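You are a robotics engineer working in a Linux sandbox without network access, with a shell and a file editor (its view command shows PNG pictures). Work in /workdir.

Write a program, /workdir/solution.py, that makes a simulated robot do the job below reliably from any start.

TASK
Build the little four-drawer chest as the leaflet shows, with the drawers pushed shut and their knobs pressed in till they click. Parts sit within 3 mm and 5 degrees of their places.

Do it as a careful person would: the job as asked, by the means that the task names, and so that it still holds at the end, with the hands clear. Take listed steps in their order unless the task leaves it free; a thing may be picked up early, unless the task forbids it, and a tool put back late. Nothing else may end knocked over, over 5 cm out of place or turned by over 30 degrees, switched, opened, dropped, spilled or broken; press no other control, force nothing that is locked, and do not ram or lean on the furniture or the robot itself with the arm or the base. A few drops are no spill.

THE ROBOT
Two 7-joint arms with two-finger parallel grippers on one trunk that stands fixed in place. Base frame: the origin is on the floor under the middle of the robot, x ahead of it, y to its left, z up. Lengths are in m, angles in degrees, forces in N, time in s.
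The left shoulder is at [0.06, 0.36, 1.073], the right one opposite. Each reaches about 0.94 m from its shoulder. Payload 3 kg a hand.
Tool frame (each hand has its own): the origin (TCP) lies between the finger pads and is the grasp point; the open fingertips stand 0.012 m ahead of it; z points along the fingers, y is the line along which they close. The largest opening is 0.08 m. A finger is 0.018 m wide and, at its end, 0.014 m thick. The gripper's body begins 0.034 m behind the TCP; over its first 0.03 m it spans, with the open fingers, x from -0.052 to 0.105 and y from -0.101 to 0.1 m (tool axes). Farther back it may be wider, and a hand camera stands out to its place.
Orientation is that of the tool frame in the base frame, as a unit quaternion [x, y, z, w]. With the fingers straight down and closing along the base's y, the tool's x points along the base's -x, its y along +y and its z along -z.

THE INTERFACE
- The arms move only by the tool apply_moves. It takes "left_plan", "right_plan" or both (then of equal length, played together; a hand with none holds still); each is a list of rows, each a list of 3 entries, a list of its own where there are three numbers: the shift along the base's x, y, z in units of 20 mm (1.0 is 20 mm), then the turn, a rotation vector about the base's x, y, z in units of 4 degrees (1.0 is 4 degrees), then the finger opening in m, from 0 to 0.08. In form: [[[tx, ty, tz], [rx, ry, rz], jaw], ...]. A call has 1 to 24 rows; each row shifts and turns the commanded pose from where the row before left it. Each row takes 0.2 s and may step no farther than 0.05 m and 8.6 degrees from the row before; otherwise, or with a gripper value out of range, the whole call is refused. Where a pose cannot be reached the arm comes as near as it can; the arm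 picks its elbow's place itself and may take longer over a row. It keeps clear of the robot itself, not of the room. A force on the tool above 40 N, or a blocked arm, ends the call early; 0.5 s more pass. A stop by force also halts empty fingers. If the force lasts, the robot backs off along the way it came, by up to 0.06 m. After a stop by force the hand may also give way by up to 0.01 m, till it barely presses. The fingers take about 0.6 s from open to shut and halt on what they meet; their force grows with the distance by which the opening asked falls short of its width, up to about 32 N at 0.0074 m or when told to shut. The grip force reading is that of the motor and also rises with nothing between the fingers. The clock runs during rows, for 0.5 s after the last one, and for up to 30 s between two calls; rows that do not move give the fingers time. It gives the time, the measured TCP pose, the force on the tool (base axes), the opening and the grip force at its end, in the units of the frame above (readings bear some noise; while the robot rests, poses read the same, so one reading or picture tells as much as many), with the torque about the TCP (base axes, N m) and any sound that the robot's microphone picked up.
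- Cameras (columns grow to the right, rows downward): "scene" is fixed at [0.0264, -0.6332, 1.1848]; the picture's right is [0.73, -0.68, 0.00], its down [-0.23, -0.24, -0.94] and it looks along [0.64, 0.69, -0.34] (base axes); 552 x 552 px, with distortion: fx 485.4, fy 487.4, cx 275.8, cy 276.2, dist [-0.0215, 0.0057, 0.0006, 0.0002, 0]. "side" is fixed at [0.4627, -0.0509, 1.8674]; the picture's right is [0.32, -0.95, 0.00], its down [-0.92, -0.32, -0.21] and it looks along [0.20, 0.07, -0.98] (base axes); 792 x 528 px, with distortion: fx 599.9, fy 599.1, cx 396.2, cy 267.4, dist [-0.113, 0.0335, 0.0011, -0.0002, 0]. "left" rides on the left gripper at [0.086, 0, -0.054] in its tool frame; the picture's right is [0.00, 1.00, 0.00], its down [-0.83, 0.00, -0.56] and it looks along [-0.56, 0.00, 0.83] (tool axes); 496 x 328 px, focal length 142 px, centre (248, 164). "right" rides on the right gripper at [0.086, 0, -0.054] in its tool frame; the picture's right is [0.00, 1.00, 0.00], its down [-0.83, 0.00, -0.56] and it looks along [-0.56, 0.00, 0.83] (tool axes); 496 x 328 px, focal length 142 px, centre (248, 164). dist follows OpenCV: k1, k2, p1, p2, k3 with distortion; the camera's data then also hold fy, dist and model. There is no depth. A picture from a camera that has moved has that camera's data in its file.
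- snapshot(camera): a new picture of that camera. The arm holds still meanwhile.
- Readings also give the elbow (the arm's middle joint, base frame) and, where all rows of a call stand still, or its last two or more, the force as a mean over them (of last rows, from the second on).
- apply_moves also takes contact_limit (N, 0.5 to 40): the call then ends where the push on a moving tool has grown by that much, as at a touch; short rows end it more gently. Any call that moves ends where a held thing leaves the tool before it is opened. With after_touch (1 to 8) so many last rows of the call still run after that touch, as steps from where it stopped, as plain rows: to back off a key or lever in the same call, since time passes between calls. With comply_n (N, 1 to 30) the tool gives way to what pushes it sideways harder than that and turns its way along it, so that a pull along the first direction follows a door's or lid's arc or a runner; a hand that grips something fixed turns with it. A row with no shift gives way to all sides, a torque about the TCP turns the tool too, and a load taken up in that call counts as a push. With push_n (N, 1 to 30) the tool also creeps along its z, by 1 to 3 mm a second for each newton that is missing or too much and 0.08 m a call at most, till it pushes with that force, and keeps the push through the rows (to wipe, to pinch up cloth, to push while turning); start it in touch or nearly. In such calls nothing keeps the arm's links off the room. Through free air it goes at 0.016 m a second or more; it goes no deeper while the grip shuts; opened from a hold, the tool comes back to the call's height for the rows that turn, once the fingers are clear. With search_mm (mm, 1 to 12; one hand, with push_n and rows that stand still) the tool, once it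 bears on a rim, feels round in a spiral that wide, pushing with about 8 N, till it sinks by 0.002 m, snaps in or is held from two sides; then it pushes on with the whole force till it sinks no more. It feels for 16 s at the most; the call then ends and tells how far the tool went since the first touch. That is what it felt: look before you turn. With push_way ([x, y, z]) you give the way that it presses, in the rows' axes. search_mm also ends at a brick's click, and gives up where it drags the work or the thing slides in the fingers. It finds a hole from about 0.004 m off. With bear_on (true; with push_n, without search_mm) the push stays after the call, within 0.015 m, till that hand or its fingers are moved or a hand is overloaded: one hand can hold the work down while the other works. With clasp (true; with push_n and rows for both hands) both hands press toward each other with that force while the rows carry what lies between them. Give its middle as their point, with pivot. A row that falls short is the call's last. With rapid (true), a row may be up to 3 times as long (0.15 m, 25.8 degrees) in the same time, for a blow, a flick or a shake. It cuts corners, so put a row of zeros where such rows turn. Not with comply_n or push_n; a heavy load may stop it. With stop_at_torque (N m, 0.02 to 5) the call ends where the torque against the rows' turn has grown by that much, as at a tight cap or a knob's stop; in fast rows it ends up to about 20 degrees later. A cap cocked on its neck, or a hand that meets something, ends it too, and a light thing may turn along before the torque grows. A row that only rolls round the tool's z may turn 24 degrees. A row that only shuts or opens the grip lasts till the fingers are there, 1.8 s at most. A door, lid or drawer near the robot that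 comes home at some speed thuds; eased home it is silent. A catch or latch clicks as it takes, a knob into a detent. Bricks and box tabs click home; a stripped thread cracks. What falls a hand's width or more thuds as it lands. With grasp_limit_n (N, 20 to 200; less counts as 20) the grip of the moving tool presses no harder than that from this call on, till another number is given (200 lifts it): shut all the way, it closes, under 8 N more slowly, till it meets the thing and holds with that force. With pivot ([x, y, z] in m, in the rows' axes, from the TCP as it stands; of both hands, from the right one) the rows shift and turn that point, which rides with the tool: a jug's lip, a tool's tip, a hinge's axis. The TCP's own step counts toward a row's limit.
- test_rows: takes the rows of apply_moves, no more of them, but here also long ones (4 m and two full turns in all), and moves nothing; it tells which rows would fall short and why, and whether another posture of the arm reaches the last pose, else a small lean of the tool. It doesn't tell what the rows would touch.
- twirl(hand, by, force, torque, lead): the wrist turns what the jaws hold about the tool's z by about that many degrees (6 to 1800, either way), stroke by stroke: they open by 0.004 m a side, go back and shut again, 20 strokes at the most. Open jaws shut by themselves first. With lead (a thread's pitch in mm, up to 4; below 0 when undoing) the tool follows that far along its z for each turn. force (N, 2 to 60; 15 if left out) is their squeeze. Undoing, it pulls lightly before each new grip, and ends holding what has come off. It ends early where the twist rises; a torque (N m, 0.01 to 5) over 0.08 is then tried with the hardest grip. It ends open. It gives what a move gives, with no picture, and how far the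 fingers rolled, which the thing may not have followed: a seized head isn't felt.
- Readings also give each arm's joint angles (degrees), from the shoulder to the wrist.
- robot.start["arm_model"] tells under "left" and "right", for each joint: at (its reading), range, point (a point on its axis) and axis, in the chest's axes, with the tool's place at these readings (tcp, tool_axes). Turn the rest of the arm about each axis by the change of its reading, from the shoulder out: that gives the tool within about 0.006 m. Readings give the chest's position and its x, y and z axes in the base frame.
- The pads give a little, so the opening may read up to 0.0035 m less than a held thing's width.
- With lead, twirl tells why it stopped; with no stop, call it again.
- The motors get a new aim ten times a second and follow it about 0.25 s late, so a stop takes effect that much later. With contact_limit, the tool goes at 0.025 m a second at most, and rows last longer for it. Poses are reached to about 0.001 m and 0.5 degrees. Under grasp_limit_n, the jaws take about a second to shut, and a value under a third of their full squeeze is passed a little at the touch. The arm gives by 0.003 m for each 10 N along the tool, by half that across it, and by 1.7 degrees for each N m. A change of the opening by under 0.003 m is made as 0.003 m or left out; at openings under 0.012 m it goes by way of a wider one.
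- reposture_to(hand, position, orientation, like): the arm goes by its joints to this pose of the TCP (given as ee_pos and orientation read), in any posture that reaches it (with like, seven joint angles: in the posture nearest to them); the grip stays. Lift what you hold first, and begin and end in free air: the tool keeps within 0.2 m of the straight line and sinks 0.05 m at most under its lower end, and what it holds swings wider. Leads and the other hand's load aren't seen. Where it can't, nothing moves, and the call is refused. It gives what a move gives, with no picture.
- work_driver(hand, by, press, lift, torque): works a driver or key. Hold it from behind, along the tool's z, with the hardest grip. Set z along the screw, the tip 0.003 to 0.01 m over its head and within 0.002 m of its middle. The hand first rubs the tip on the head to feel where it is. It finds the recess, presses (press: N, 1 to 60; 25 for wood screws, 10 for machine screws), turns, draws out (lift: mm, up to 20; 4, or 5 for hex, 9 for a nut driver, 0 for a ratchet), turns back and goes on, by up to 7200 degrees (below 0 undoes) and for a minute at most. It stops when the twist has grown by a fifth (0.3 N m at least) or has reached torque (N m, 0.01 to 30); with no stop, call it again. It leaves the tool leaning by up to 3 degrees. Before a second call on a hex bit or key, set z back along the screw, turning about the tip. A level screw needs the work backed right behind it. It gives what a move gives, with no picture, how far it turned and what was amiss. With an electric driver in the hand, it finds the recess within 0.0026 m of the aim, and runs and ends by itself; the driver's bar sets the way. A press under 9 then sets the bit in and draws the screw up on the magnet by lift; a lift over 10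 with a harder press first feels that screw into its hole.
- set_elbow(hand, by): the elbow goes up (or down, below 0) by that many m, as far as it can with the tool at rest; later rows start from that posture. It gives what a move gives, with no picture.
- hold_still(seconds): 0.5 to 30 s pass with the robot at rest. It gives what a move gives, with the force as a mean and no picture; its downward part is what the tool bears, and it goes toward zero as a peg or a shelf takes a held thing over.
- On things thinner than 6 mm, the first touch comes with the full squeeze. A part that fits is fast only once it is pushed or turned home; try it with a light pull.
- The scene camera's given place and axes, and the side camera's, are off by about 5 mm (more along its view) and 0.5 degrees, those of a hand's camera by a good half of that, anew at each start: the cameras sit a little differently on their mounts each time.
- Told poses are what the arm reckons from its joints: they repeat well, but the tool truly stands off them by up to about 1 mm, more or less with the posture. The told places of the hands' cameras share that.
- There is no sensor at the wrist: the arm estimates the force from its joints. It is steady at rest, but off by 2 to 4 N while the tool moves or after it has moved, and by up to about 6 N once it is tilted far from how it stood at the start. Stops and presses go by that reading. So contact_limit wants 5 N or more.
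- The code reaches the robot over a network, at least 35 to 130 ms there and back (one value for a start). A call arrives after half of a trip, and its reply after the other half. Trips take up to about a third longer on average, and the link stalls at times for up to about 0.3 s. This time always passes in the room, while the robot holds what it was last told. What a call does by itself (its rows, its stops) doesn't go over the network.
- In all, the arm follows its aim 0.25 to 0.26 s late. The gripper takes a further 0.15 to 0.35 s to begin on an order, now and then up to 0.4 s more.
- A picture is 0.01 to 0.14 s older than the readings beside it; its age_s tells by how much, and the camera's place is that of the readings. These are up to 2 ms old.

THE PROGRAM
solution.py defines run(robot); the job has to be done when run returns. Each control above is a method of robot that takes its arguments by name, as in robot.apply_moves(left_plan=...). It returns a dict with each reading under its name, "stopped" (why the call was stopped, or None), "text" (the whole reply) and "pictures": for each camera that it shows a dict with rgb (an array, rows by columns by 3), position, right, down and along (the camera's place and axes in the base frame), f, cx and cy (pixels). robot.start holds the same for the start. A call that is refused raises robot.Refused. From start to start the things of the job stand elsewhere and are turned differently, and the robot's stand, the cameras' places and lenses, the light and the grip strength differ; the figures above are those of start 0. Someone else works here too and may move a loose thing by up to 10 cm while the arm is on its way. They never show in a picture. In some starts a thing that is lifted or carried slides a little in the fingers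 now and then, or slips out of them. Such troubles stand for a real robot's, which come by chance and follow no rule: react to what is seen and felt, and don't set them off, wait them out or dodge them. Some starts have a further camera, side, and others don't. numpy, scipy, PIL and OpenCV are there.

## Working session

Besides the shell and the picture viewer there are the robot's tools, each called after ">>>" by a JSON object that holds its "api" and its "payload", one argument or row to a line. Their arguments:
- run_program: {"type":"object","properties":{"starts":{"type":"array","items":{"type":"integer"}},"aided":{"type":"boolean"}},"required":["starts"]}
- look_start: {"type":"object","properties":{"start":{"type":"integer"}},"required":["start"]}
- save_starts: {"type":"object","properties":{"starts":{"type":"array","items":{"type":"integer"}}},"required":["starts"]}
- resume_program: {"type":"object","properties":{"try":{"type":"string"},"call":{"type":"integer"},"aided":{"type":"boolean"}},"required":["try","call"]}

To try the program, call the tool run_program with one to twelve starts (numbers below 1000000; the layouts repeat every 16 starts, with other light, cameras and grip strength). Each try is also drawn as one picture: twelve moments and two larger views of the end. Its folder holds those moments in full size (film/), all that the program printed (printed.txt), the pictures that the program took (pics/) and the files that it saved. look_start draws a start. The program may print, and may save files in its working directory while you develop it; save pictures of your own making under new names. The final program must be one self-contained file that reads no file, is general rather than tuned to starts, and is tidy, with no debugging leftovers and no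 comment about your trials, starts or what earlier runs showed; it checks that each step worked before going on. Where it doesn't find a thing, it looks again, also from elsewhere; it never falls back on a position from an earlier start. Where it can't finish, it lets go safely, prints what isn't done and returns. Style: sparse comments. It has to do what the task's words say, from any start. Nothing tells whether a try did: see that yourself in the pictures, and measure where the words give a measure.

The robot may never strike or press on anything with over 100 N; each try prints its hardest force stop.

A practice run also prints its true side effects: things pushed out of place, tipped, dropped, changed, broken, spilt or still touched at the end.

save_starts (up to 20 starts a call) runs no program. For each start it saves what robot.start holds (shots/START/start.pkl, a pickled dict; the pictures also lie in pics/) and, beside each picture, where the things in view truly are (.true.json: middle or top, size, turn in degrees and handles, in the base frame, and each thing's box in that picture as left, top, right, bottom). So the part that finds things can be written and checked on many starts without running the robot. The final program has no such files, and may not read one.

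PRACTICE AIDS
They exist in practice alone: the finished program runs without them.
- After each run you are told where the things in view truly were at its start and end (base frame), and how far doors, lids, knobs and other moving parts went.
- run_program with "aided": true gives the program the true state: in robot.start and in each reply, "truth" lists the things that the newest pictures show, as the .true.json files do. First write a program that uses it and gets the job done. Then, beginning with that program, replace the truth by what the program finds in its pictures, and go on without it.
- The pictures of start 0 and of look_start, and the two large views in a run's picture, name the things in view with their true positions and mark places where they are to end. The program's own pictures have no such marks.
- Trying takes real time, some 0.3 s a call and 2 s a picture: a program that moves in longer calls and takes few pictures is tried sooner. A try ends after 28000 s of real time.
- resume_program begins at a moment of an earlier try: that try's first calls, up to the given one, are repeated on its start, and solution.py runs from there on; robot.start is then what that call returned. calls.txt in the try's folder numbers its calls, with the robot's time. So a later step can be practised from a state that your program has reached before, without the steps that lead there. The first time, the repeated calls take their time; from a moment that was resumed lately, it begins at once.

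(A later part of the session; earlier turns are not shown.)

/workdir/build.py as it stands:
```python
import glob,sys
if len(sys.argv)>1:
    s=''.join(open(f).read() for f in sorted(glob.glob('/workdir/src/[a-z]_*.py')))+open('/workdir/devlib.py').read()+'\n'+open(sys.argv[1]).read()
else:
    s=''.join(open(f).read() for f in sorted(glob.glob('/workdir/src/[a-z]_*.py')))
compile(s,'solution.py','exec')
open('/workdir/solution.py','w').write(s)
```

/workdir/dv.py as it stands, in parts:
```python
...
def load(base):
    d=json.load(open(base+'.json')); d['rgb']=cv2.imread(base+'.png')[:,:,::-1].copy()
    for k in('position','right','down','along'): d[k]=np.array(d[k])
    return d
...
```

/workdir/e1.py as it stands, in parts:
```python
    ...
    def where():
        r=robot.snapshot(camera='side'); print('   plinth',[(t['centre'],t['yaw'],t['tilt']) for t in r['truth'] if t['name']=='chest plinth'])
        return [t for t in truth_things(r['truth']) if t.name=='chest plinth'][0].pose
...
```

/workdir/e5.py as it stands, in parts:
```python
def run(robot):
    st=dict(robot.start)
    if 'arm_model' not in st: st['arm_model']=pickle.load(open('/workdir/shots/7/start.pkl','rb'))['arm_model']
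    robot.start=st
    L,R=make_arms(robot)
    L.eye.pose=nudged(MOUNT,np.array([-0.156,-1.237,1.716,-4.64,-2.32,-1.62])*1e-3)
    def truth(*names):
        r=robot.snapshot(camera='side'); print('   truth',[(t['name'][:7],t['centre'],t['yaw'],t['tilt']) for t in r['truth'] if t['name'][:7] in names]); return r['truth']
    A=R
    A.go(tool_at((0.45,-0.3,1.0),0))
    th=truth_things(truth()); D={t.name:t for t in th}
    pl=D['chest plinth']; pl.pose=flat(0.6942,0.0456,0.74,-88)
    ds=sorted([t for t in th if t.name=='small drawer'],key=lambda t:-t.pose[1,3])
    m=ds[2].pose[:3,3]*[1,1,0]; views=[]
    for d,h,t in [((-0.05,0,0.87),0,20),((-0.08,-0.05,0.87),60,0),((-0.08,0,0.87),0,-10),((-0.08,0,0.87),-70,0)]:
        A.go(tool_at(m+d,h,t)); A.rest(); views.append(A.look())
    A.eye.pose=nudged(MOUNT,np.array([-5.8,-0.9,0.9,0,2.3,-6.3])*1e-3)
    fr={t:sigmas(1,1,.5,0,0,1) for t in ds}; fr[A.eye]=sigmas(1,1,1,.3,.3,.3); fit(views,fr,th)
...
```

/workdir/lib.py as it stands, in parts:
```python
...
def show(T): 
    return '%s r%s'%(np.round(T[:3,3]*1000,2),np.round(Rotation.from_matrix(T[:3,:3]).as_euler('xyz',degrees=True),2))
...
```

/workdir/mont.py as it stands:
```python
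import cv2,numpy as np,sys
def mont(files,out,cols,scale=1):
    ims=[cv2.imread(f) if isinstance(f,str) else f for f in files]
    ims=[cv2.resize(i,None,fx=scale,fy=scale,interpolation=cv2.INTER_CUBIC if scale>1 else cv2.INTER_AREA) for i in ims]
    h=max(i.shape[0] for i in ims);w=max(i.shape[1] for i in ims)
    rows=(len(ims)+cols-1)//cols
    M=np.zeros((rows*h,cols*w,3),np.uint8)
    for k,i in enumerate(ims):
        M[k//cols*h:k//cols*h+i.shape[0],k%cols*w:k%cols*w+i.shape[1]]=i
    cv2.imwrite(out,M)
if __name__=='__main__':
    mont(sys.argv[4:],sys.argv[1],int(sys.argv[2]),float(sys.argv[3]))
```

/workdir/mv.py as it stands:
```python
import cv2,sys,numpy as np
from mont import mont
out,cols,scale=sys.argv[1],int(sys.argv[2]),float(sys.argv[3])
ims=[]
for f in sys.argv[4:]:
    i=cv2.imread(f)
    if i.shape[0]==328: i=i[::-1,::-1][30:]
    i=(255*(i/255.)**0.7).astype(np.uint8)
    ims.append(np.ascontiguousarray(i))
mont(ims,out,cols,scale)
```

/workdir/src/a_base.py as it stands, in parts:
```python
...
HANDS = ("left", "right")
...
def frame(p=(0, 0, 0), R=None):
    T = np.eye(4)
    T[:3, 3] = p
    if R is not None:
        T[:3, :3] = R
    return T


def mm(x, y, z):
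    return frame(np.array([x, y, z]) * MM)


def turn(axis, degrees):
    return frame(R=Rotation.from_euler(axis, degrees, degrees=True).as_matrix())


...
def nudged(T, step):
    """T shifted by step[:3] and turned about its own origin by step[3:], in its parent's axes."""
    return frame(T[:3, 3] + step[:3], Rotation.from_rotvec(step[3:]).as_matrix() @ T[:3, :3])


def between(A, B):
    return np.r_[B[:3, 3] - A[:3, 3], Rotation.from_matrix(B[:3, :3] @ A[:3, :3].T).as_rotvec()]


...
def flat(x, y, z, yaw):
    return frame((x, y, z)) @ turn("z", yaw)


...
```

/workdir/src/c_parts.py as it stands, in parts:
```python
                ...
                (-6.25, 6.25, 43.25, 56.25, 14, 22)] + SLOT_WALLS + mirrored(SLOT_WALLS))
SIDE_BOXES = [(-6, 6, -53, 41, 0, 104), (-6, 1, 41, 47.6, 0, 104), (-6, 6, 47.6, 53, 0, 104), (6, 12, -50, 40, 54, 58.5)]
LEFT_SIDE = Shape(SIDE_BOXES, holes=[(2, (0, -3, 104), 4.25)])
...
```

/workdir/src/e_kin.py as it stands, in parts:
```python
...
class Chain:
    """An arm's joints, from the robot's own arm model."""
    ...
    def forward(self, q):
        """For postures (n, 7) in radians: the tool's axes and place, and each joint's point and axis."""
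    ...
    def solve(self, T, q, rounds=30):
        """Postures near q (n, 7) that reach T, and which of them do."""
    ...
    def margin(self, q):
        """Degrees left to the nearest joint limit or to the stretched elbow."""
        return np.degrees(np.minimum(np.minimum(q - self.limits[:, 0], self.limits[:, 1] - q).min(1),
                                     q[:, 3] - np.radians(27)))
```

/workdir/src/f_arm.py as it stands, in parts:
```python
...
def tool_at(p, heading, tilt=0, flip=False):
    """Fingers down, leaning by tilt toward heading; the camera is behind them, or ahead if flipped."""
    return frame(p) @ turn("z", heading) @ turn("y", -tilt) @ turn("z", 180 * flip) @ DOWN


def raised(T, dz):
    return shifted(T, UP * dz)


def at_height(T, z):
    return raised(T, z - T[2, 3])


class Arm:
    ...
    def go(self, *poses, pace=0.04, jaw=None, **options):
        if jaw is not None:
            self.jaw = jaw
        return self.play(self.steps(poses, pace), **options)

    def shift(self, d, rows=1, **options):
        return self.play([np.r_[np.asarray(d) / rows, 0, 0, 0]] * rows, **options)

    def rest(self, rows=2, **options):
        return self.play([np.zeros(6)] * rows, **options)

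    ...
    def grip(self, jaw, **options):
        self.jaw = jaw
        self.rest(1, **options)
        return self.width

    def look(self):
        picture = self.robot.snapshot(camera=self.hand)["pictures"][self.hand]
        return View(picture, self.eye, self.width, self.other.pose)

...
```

>>> {"api": "resume_program", "payload": {
  "try": "015_start7",
  "call": 380,
  "aided": true
}}

```text
start 7: the program ran to its end; ended at 551 s after 84 calls; force stops 0; side effects: cc knob2 is still touched; picture: runs/018_start7/film.png
truly, at the start (base frame, m): chest plinth middle [0.825, 0.044, 0.751], turned -88.0 degrees; left side panel middle [0.68, 0.422, 0.801], turned -90.0 degrees; right side panel middle [0.68, 0.298, 0.801], turned -90.0 degrees; middle panel middle [0.677, 0.36, 0.801], turned -90.0 degrees; back panel middle [0.692, 0.22, 0.797], turned 0.0 degrees; dowel middle [0.774, 0.16, 0.755], turned 43.0 degrees; dowel middle [0.686, 0.199, 0.764], turned -132.0 degrees; chest top middle [0.872, 0.327, 0.768], turned 174.0 degrees; small drawer middle [0.832, -0.121, 0.771], turned -90.0 degrees; small drawer middle [0.832, -0.194, 0.771], turned -90.0 degrees; small drawer middle [0.832, -0.267, 0.771], turned -90.0 degrees; small drawer middle [0.832, -0.34, 0.771], turned -90.0 degrees; drawer knob middle [0.706, -0.12, 0.758], turned -90.0 degrees; drawer knob middle [0.706, -0.193, 0.758], turned -90.0 degrees; drawer knob middle [0.706, -0.266, 0.758], turned -90.0 degrees; drawer knob middle [0.706, -0.339, 0.758], turned -90.0 degrees
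truly, at the end (base frame, m): chest plinth middle [0.702, 0.046, 0.751], turned -90.0 degrees; left side panel middle [0.705, 0.11, 0.806], turned -90.0 degrees; right side panel middle [0.706, -0.019, 0.806], turned -90.0 degrees; middle panel middle [0.699, 0.045, 0.806], turned -90.0 degrees; chest top middle [0.703, 0.046, 0.877], turned 90.0 degrees; small drawer middle [0.832, -0.119, 0.771], turned -90.0 degrees; small drawer middle [0.7, 0.078, 0.784], turned -90.0 degrees; small drawer middle [0.7, 0.079, 0.835], turned -89.0 degrees; small drawer middle [0.835, -0.342, 0.771], turned -90.0 degrees; drawer knob middle [0.706, -0.12, 0.758], turned -90.0 degrees; drawer knob middle [0.706, -0.193, 0.758], turned -90.0 degrees; drawer knob middle [0.647, 0.078, 0.784], turned -88.0 degrees; drawer knob middle [0.706, -0.339, 0.758], turned -90.0 degrees; sample box right side middle [0.644, 0.129, 0.611], turned to 0.0 degrees (shut 90.0, open 0.0); sample box right back ear middle [0.644, 0.008, 0.611], turned to 0.0 degrees (shut 90.0, open 0.0); sample box middle [0.775, 0.129, 0.611], turned 180.0 degrees
truly, parts that move: sample box lid flap turns from 90 (shut) to 0 (open) degrees: 0 at the start, 0 to 0 on the way, 0 at the end; sample box right side turns from 90 (shut) to 0 (open) degrees: 0 at the start, 0 to 0 on the way, 0 at the end; sample box right back ear turns from 90 (shut) to 0 (open) degrees: 0 at the start, 0 to 0 on the way, 0 at the end; sample box right front ear turns from 90 (shut) to 0 (open) degrees: -0 at the start, -0 to -0 on the way, -0 at the end; sample box right lid wing turns from 90 (shut) to 0 (open) degrees: 0 at the start, 0 to 0 on the way, 0 at the end
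   truth []
 seen [-0.9 -0.7 -0. ] r[-0.7  0.2 -0.4] 0.89 444 [[0.1 0.1 0.1 2.7 3.3 2.7]]
can True
 seen [-1.  -0.6 -0. ] r[-0.7  0.  -0.4] 0.85 [695.4  46.2 740.1] r[ -0.  -0. -88.] 0.72
 seen [-0.9 -0.7 -0.1] r[-0.8  0.2 -0.5] 0.92 [695.7  46.3 740.5] r[ -0.   -0.  -88.2] 0.69
 rel [ -0.5 -96.8  -0.3] r[ 0.1  0.1 -0. ]
 rel [  0.  -40.9   0.6] r[-0.  -0.  -0.1] None [-3.1 -0.5 -3.8]
 shut [ -0.1 -60.4  26. ] r[-180.   -47.    90.2] None [-4.6  0.5 -1. ]
   truth [('chest p', [0.695, 0.046, 0.751], -88.0, 0), ('small d', [0.832, -0.12, 0.771], -90.0, 90), ('small d', [0.692, 0.079, 0.784], -88.0, 90), ('small d', [0.692, 0.079, 0.835], -88.0, 90), ('small d', [0.835, -0.342, 0.771], -90.0, 90)]
knob [ 705.8 -265.8  758. ] r[  0.   0. -90.] 0.65 94
 in hand 0.0165 [1.  0.3 0.5] r[ 0.4 -0.3  0.1]
 seen [1.  0.2 0.4] r[ 0.4 -0.5  0.1] 0.68 68 [[ 0.7  0.2  0.6  8.6 26.8  8.6]]
 seen [0.4 0.3 0.3] r[0.4 0.3 0.1] 0.47 [694.8  45.8 740.5] r[ -0.   -0.  -88.4] 0.61 [691.3  79.6 762.4] r[ -0.   -0.  -87.9] 0.6418918918918919
 rel [  0.1 -10.6   0.1] r[ 0.3 -0.4  0.1]
 rel [-0.4 -8.4  0. ] r[ 0.3 -0.3  0.3] [-0.3  0.4 -1.5] [[0.695, 0.046, 0.751]] False
 rel [ 0.1 -6.9 -0.4] r[ 0.3 -0.3  0.3] [-0.1  0.3 -0.9] [[0.695, 0.046, 0.751]] False
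 rel [ 0.2 -4.6 -0.3] r[ 0.3 -0.3  0.3] [-0.7 -0.8 -1.1] [[0.695, 0.046, 0.751]] False
 rel [ 0.8 -2.  -0.6] r[ 0.3 -0.3  0.3] [-1.6 -0.1 -2.5] [[0.695, 0.046, 0.751]] False
 rel [ 0.4 -1.9 -0.6] r[ 0.1 -0.3  0.3] [-3.8  0.2 -2.2] [[0.695, 0.046, 0.751]] False
 rel [-0.1  1.2 -0.6] r[ 0.1 -0.3  0.3] [-3.7 -0.1 -2.2] [[0.697, 0.046, 0.751]] False
 rel [-0.2  2.5 -0.6] r[ 0.1 -0.3  0.4] [-4.4 -0.2 -2. ] [[0.699, 0.046, 0.751]] False
 rel [ 0.5  4.1 -0.7] r[-0.  -0.4  0.4] [-4.1  0.1 -2.9] [[0.7, 0.046, 0.751]] False
 rel [ 0.4  6.8 -0.5] r[ 0.1 -0.3  0.3] [-4.6  0.2 -2.4] [[0.702, 0.046, 0.751]] False
```

```bash
cd /workdir; tail -1 runs/018_start7/calls.txt; sed -i 's/54, 58.5/54, 59/g' src/c_parts.py
python3 - <<'E'
s=open('/workdir/e5.py').read()
i=s.index("    A.go(tool_at((0.45")
s=s[:i]+'''
    P=flat(0.702,0.046,0.74,-90); A.jaw=0
    T=P@tool_at((-0.034,0.035,0.132+0.0124),90)
    L.go(at_height(T,1.02),raised(T,0.01),jaw=0); L.shift([0,0,-0.015],5,contact_limit=6); L.rest(4,push_n=28,bear_on=True)
    print(A.width,show(A.pose),A.force)
    for n in (6,8,10,12,14,17,20,24):
        r=A.rest(6,push_n=n,push_way=[1,0,0]); print(n,show(A.pose),A.force,L.force,[l for l in r['text'].split('\\n') if 'click' in l or 'sound' in l],[k for k in r if 'sound' in k])
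        truth('chest p','drawer ')
        if 'click' in r['text']: break
    A.grip(0.03); A.shift([-0.03,0,0],3); A.look(); L.shift([0,0,0.1],3)
'''
s=s.replace("if t['name'][:7] in names]","if t['name'][:7] in names and t['centre'][1]>0]")
open('/workdir/e7.py','w').write(s)
E
python3 build.py e7.py
```

```text
464 550.6 s snapshot
```

>>> {"api": "resume_program", "payload": {
  "try": "018_start7",
  "call": 464,
  "aided": true
}}

```text
start 7: the program ran to its end; ended at 575 s after 23 calls; force stops 0; side effects: none; picture: runs/019_start7/film.png
truly, at the start (base frame, m): chest plinth middle [0.825, 0.044, 0.751], turned -88.0 degrees; left side panel middle [0.68, 0.422, 0.801], turned -90.0 degrees; right side panel middle [0.68, 0.298, 0.801], turned -90.0 degrees; middle panel middle [0.677, 0.36, 0.801], turned -90.0 degrees; back panel middle [0.692, 0.22, 0.797], turned 0.0 degrees; dowel middle [0.774, 0.16, 0.755], turned 43.0 degrees; dowel middle [0.686, 0.199, 0.764], turned -132.0 degrees; chest top middle [0.872, 0.327, 0.768], turned 174.0 degrees; small drawer middle [0.832, -0.121, 0.771], turned -90.0 degrees; small drawer middle [0.832, -0.194, 0.771], turned -90.0 degrees; small drawer middle [0.832, -0.267, 0.771], turned -90.0 degrees; small drawer middle [0.832, -0.34, 0.771], turned -90.0 degrees; drawer knob middle [0.706, -0.12, 0.758], turned -90.0 degrees; drawer knob middle [0.706, -0.193, 0.758], turned -90.0 degrees; drawer knob middle [0.706, -0.266, 0.758], turned -90.0 degrees; drawer knob middle [0.706, -0.339, 0.758], turned -90.0 degrees
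truly, at the end (base frame, m): chest plinth middle [0.708, 0.045, 0.751], turned -90.0 degrees; left side panel middle [0.711, 0.109, 0.806], turned -90.0 degrees; right side panel middle [0.712, -0.02, 0.806], turned -90.0 degrees; middle panel middle [0.705, 0.045, 0.806], turned -89.0 degrees; chest top middle [0.707, 0.045, 0.877], turned 90.0 degrees; small drawer middle [0.832, -0.12, 0.771], turned -90.0 degrees; small drawer middle [0.705, 0.078, 0.784], turned -89.0 degrees; small drawer middle [0.706, 0.079, 0.835], turned -90.0 degrees; small drawer middle [0.835, -0.342, 0.771], turned -90.0 degrees; drawer knob middle [0.706, -0.12, 0.758], turned -90.0 degrees; drawer knob middle [0.706, -0.193, 0.758], turned -90.0 degrees; drawer knob middle [0.653, 0.077, 0.784], turned -89.0 degrees; drawer knob middle [0.706, -0.339, 0.758], turned -90.0 degrees; sample box right side middle [0.644, 0.129, 0.611], turned to 0.0 degrees (shut 90.0, open 0.0); sample box right back ear middle [0.644, 0.008, 0.611], turned to 0.0 degrees (shut 90.0, open 0.0); sample box middle [0.775, 0.129, 0.611], turned 180.0 degrees
truly, parts that move: sample box lid flap turns from 90 (shut) to 0 (open) degrees: 0 at the start, 0 to 0 on the way, 0 at the end; sample box right side turns from 90 (shut) to 0 (open) degrees: 0 at the start, 0 to 0 on the way, 0 at the end; sample box right back ear turns from 90 (shut) to 0 (open) degrees: 0 at the start, 0 to 0 on the way, 0 at the end; sample box right front ear turns from 90 (shut) to 0 (open) degrees: -0 at the start, -0 to -0 on the way, -0 at the end; sample box right lid wing turns from 90 (shut) to 0 (open) degrees: 0 at the start, 0 to 0 on the way, 0 at the end
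0.0165 [634.1  77.1 793.4] r[179.3 -46.7   2.6] [ 0.3  1.  -1.5]
6 [636.2  77.5 793.4] r[179.2 -46.7   2.5] [-4.6 -0.1 -2.2] [-7.8  3.6 28. ] [] []
   truth [('chest p', [0.703, 0.045, 0.751], -90.0, 0), ('drawer ', [0.648, 0.078, 0.784], -88.0, 90)]
8 [636.7  77.9 793.3] r[179.2 -46.4   2.5] [-7.9 -0.3 -2.5] [-6.7  3.4 27.6] [] []
   truth [('chest p', [0.703, 0.045, 0.751], -90.0, 0), ('drawer ', [0.648, 0.078, 0.784], -88.0, 90)]
10 [637.3  78.3 793.4] r[179.3 -46.3   2.6] [-11.   -0.8  -2.4] [-5.3  3.3 27.2] [] []
   truth [('chest p', [0.703, 0.045, 0.751], -90.0, 0), ('drawer ', [0.649, 0.078, 0.784], -89.0, 90)]
12 [637.8  78.5 793.3] r[179.2 -46.3   2.7] [-10.9   0.2  -2.4] [-3.4  2.7 26.4] [] []
   truth [('chest p', [0.704, 0.045, 0.751], -90.0, 0), ('drawer ', [0.65, 0.079, 0.784], -89.0, 90)]
14 [638.3  78.9 793.2] r[179.3 -46.3   2.5] [-13.5  -1.3  -1.8] [-2.7  3.2 26.4] [] []
   truth [('chest p', [0.704, 0.045, 0.751], -90.0, 0), ('drawer ', [0.65, 0.079, 0.784], -89.0, 90)]
17 [639.6  79.1 793.3] r[179.2 -46.1   2.7] [-16.8   0.5  -1.4] [-0.8  3.1 27.2] [] []
   truth [('chest p', [0.706, 0.045, 0.751], -90.0, 0), ('drawer ', [0.651, 0.079, 0.784], -89.0, 90)]
20 [641.   79.4 793.2] r[179.2 -46.    2.7] [-19.8  -1.1  -0.1] [ 3.3  2.5 27.4] [] []
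   truth [('chest p', [0.707, 0.045, 0.751], -90.0, 0), ('drawer ', [0.652, 0.079, 0.784], -89.0, 90)]
24 [643.1  79.6 793.1] r[179.1 -45.9   2.6] [-23.3  -2.6   2.1] [ 4.7  2.3 26.9] [] []
   truth [('chest p', [0.707, 0.046, 0.751], -90.0, 0), ('drawer ', [0.653, 0.08, 0.784], -90.0, 90)]
```

```bash
cd /workdir; grep -i -h -E "click|sound|heard|thud|micro" runs/01[4-9]_start7/trace.txt | cut -c1-260; tail -24 runs/018_start7/trace.txt | cut -c1-200 | awk 'NR%2==1'; python3 - <<'E'
import pickle
d=pickle.load(open('/workdir/shots/7/start.pkl','rb')); print(list(d))
E
python3 mv.py v/a.png 2 2 $(ls runs/018_start7/pics/*_right.png | tail -3) runs/019_start7/pics/*_right.png
```

```text
558.9 r apply n6 {'push_n': 6, 'push_way': [1, 0, 0]} [636.2  77.5 793.4] r[179.2 -46.7   2.5] F[-4.6 -0.1 -2.2] w0.0165 heard: snap
526.3 r apply n2  [618.4  76.6 793.2] r[179.5 -46.7   1.9] F[-0.9  0.8 -1.7] w0.0165 
528.1 r apply n2  [617.6  77.5 792.9] r[179.7 -46.7   2.5] F[-0.2 -0.4 -1.7] w0.0165 
530.0 r apply n2  [618.1  77.  793.9] r[179.6 -46.7   2. ] F[-1.   1.3 -2. ] w0.0165 
532.2 r apply n3  [619.5  77.5 793.6] r[179.  -46.9   2.9] F[-0.2  0.4 -1.4] w0.0165 
534.4 r apply n3  [620.9  77.1 793.2] r[179.  -46.9   2.9] F[-0.1  0.3 -0.9] w0.0165 
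536.5 r apply n3  [623.1  77.1 793.2] r[179.  -46.9   2.9] F[-0.6 -0.8 -1. ] w0.0165 
538.6 r apply n3  [625.8  76.6 793. ] r[179.  -46.8   2.9] F[-1.5 -0.2 -2.2] w0.0165 
540.8 r apply n3  [626.  77. 793.] r[179.  -46.8   2.9] F[-3.8  0.3 -2.2] w0.0165 
543.0 r apply n3  [629.   77.6 793.1] r[179.  -46.8   2.9] F[-4.  -0.3 -1.7] w0.0165 
545.2 r apply n3  [630.3  77.7 793. ] r[179.1 -46.8   3. ] F[-4.3 -0.3 -2. ] w0.0165 
547.4 r apply n3  [632.   77.2 793. ] r[179.1 -46.8   3. ] F[-4.1  0.3 -2.7] w0.0165 
549.5 r apply n3  [634.7  77.3 793.1] r[179.  -46.8   2.9] F[-4.8  0.2 -2.2] w0.0165 
['stopped', 'text', 'time_s', 'left_ee_pos', 'left_orientation', 'left_wrist_force', 'left_torque', 'left_gripper_width', 'left_grasp_force', 'left_joint angles', 'left_elbow', 'right_ee_pos', 'right_orientation', 'right_wrist_force', 'right_torque', 'right_gripper_width', 'right_grasp_force', 'right_joint angles', 'right_elbow', 'chest position', 'chest axes', 'pictures', 'arm_model']
```

View /workdir/v/a.png

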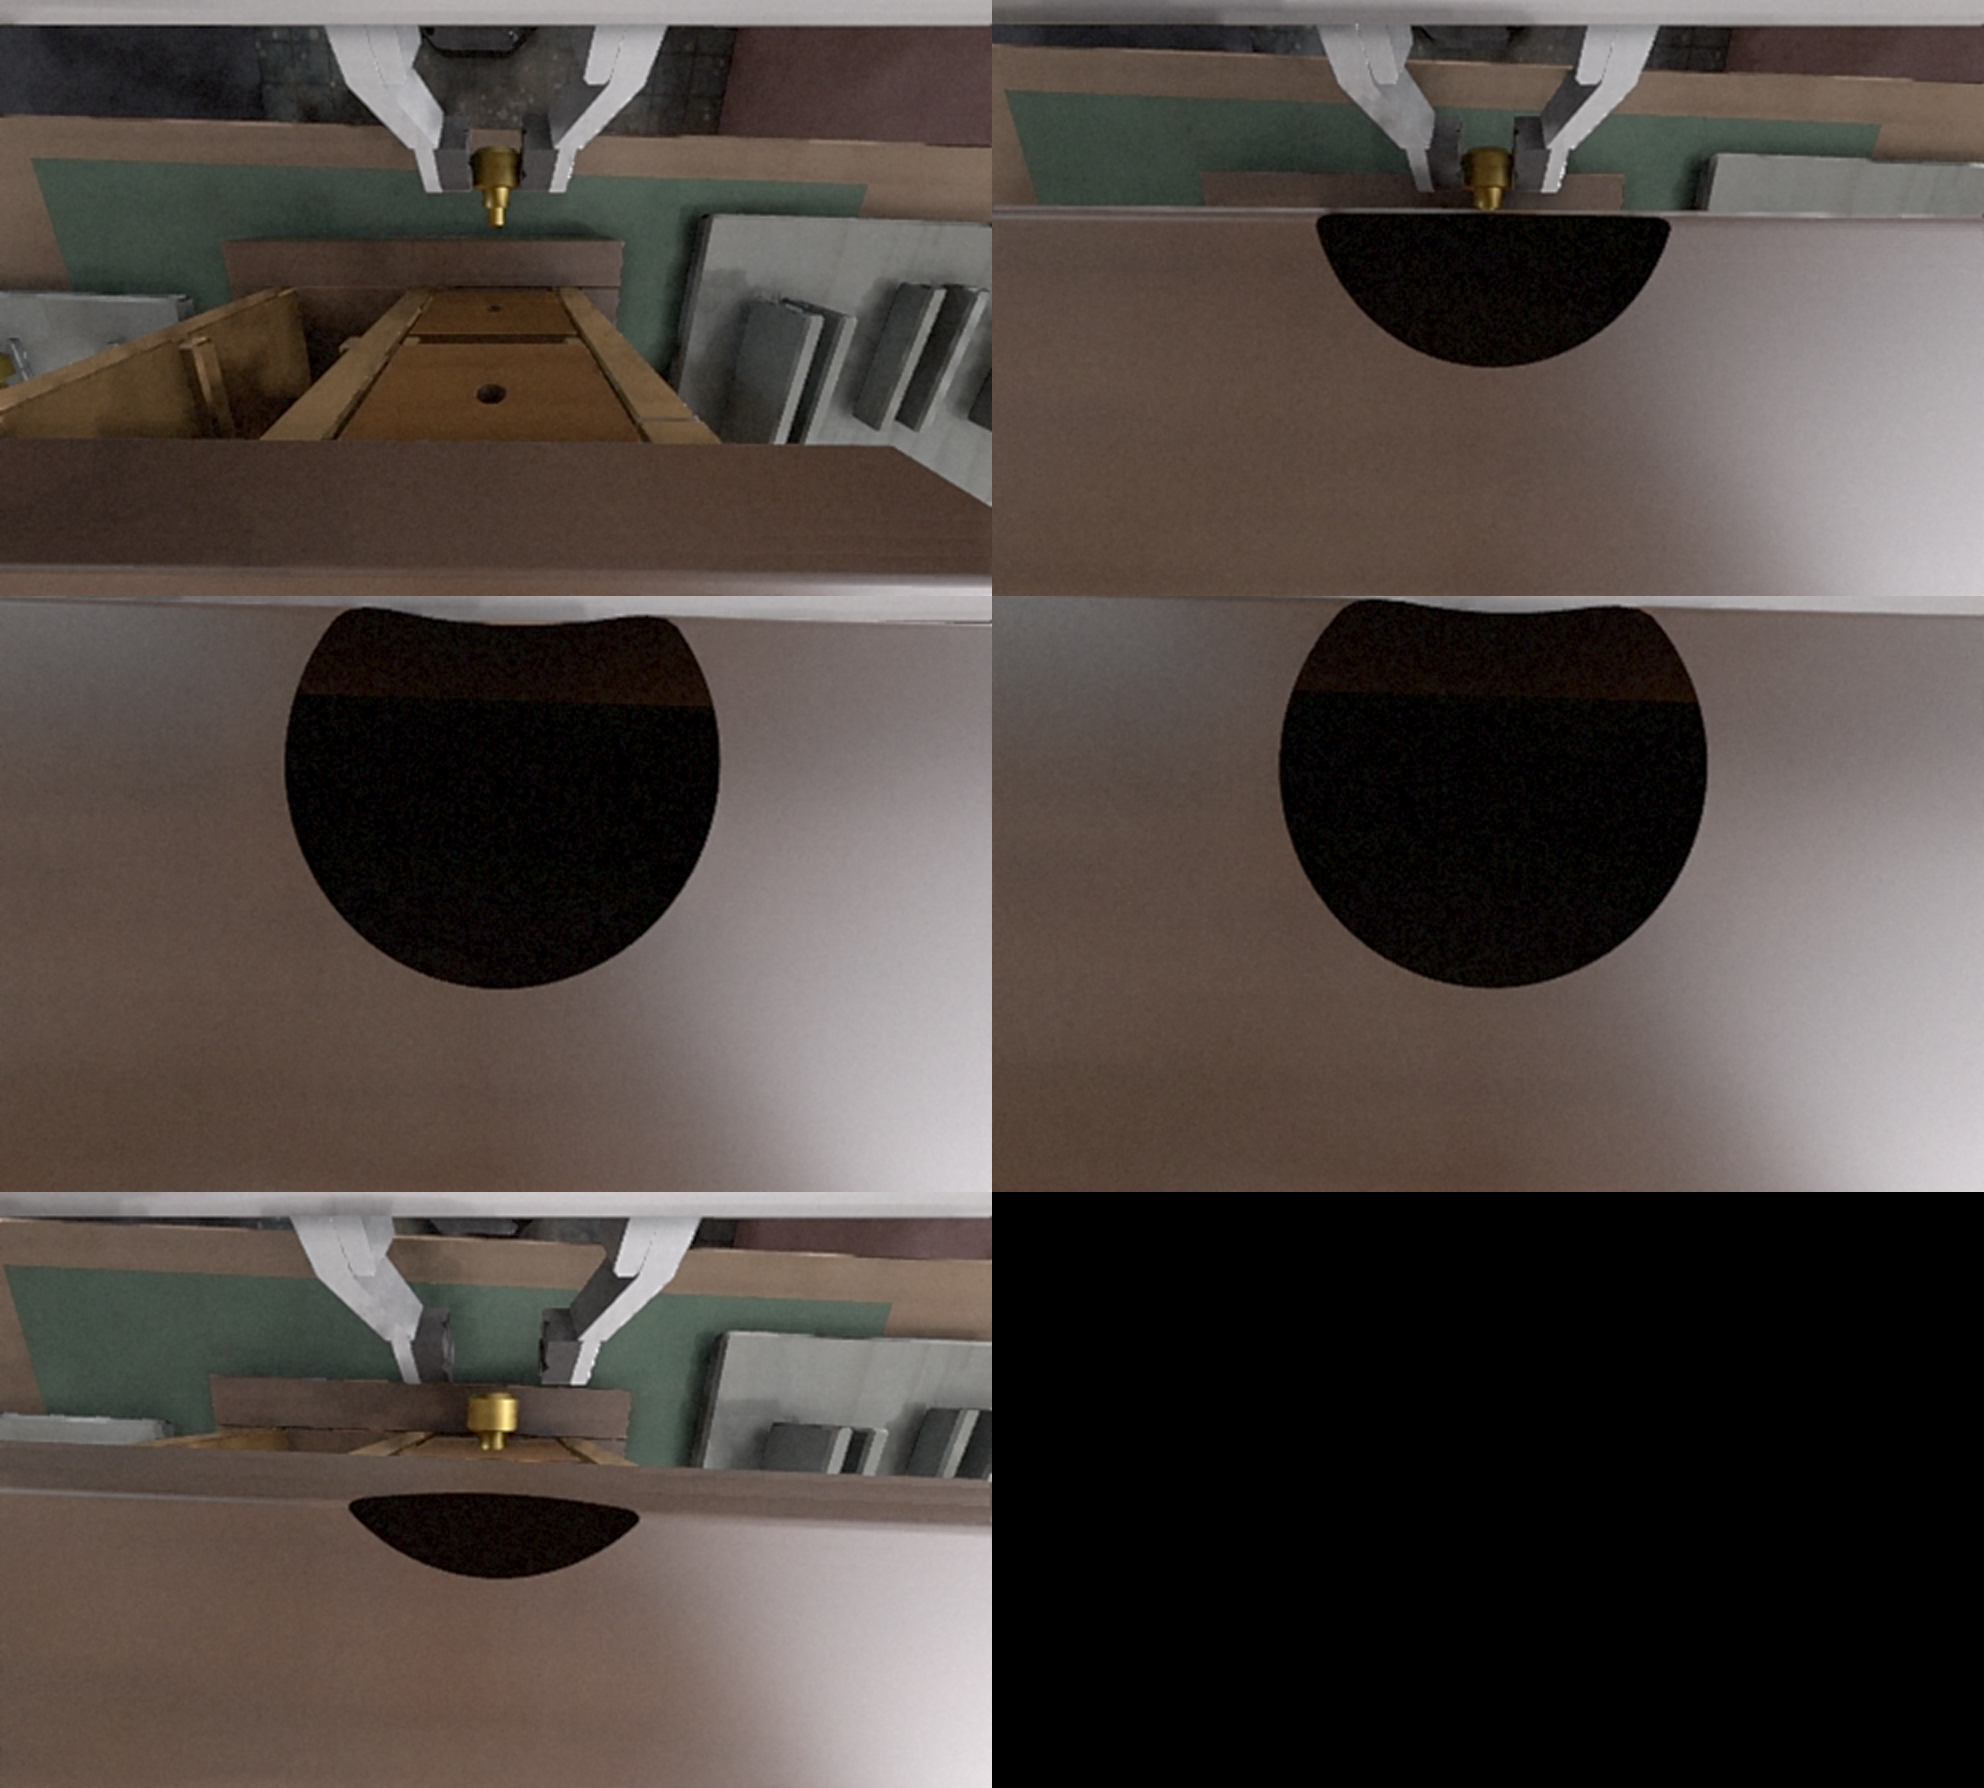

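```bash
cd /workdir
cat > t12.py <<'E'
from lib import *
st=pickle.load(open('shots/0/start.pkl','rb'))
ch={h:Chain(st['arm_model'][h],frame(st['chest position'])) for h in HANDS}
print(np.degrees(ch['right'].limits).T)
rng=np.random.default_rng(0)
def interp(poses,ds=0.04,da=12):
    out=[poses[0]]
    for A,B in zip(poses,poses[1:]):
        d=between(A,B); n=int(max(1,np.ceil(max(np.linalg.norm(d[:3])/ds,np.degrees(np.linalg.norm(d[3:]))/da))))
        out+=[nudged(A,d*(k+1)/n) for k in range(n)]
    return out
def scan(h,poses):
    c=ch[h]; q=rng.uniform(*c.limits.T,(300,7)); q[:,1]=np.abs(q[:,1]); q[:,[0,2]]*=0.6
    q,ok=c.solve(poses[0],q,60); q=q[ok]; q0=q.copy(); m=c.margin(q) if len(q) else []; ez=np.full(len(q),9.)
    for T in interp(poses):
        if not len(q): print('  none'); return
        q2,ok=c.solve(T,q,12); ok&=np.abs(q2-q).max(1)<0.7; q,q0,m,ez=q2[ok],q0[ok],np.minimum(m,c.margin(q2))[ok],ez[ok]
        if len(q): ez=np.minimum(ez,c.forward(q)[2][:,3,2])
    if not len(q): print('  none'); return
    for lo,hi in((1.25,2),(1.15,1.25),(1.0,1.15)):
        k=np.where((ez>lo)&(ez<=hi))[0]
        if len(k): i=k[m[k].argmax()]; print('   m%.0f'%m[i],np.round(np.degrees(q0[i])),'->',np.round(np.degrees(q[i])),'elbow %.2f'%ez[i])
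for name,B in (('nom',np.eye(4)),('far',mm(50,0,0)),('right',mm(0,-100,0)),('farleft',mm(50,50,0)),('L1',turn('z',-45)),('L1m',turn('z',45))):
    for y in (-0.12,-0.34):
        print(name,y)
        scan('right',[B@tool_at((0.645,y,0.767),0,47,True),B@tool_at((0.645,y,0.80),0,47,True),B@tool_at((0.63,-0.08,0.80),90,47,True),B@tool_at((0.63,0,0.79),90,47,True),B@tool_at((0.70,0,0.85),90,47,True)])
E
python3 t12.py
```

```text
[[-164.  -99. -164.    6. -164.  -33. -209.]
 [ 164.   99.  164.  174.  164.  179.  119.]]
nom -0.12
   m4 [ 76.  65. -47. 102. 160.   5.  82.] -> [ 61.  61. -54.  90. 104.  76.  61.] elbow 1.16
   m17 [ 82.  70. -51. 104. 147.   8. 102.] -> [ 68.  73. -68.  91. 117.  87.  64.] elbow 1.13
nom -0.34
   m10 [ 69.  67. -57. 123. 154.  34.  81.] -> [ 66.  69. -64.  90. 113.  83.  62.] elbow 1.15
   m11 [-103.  -79.  118.  125.  153.   40.   95.] -> [-109.  -82.  104.   92.  127.   94.   67.] elbow 1.09
far -0.12
   m6 [-116.  -65.  139.   90.  158.    0.   77.] -> [-134.  -61.  140.   75.   93.   69.   65.] elbow 1.15
   m21 [ 70.  69. -45.  93. 143.   3.  98.] -> [ 56.  71. -59.  76. 109.  80.  67.] elbow 1.13
far -0.34
   m13 [ 57.  62. -50. 112. 151.  27.  74.] -> [ 52.  66. -50.  76. 101.  75.  65.] elbow 1.15
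   m15 [ 71.  81. -63. 115. 149.  37.  98.] -> [ 61.  84. -75.  77. 125.  91.  71.] elbow 1.08
right -0.12
   m9 [ 78.  67. -54. 115. 155.  20.  88.] -> [ 62.  69. -67.  98. 111.  91.  55.] elbow 1.15
   m13 [ 83.  74. -58. 117. 151.  23. 100.] -> [ 66.  79. -76.  98. 121. 100.  58.] elbow 1.11
right -0.34
   m10 [ 29.  43. -33. 121. 154.  29.  42.] -> [ 34.  44. -24.  97.  80.  62.  53.] elbow 1.25
   m14 [ 52.  59. -54. 124. 150.  40.  67.] -> [ 56.  59. -56.  97. 101.  82.  53.] elbow 1.19
   m13 [ 62.  73. -62. 126. 151.  47.  82.] -> [ 65.  74. -72.  98. 116.  96.  57.] elbow 1.13
farleft -0.12
   m21 [ 66.  68. -38.  84. 143.  -6.  95.] -> [ 53.  70. -51.  69. 104.  73.  71.] elbow 1.13
farleft -0.34
   m7 [ 54.  57. -43. 108. 157.  18.  64.] -> [ 47.  64. -37.  69.  92.  66.  70.] elbow 1.15
   m16 [ 73.  77. -60. 112. 148.  30.  99.] -> [ 61.  82. -70.  71. 122.  84.  74.] elbow 1.09
L1 -0.12
  none
L1 -0.34
   m11 [-68.  18.  -2. 158. 152.  44.   3.] -> [-47.  12.  20. 145.  82.  41.  33.] elbow 1.35
   m5 [ 16.  52. -60. 163. 158.  66.  50.] -> [ 50.  53. -79. 146. 108.  90.  37.] elbow 1.23
   m1 [ 24.  62. -60. 164. 163.  70.  61.] -> [ 54.  73. -82. 147. 118. 107.  43.] elbow 1.13
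L1m -0.12
  none
L1m -0.34
  none
```

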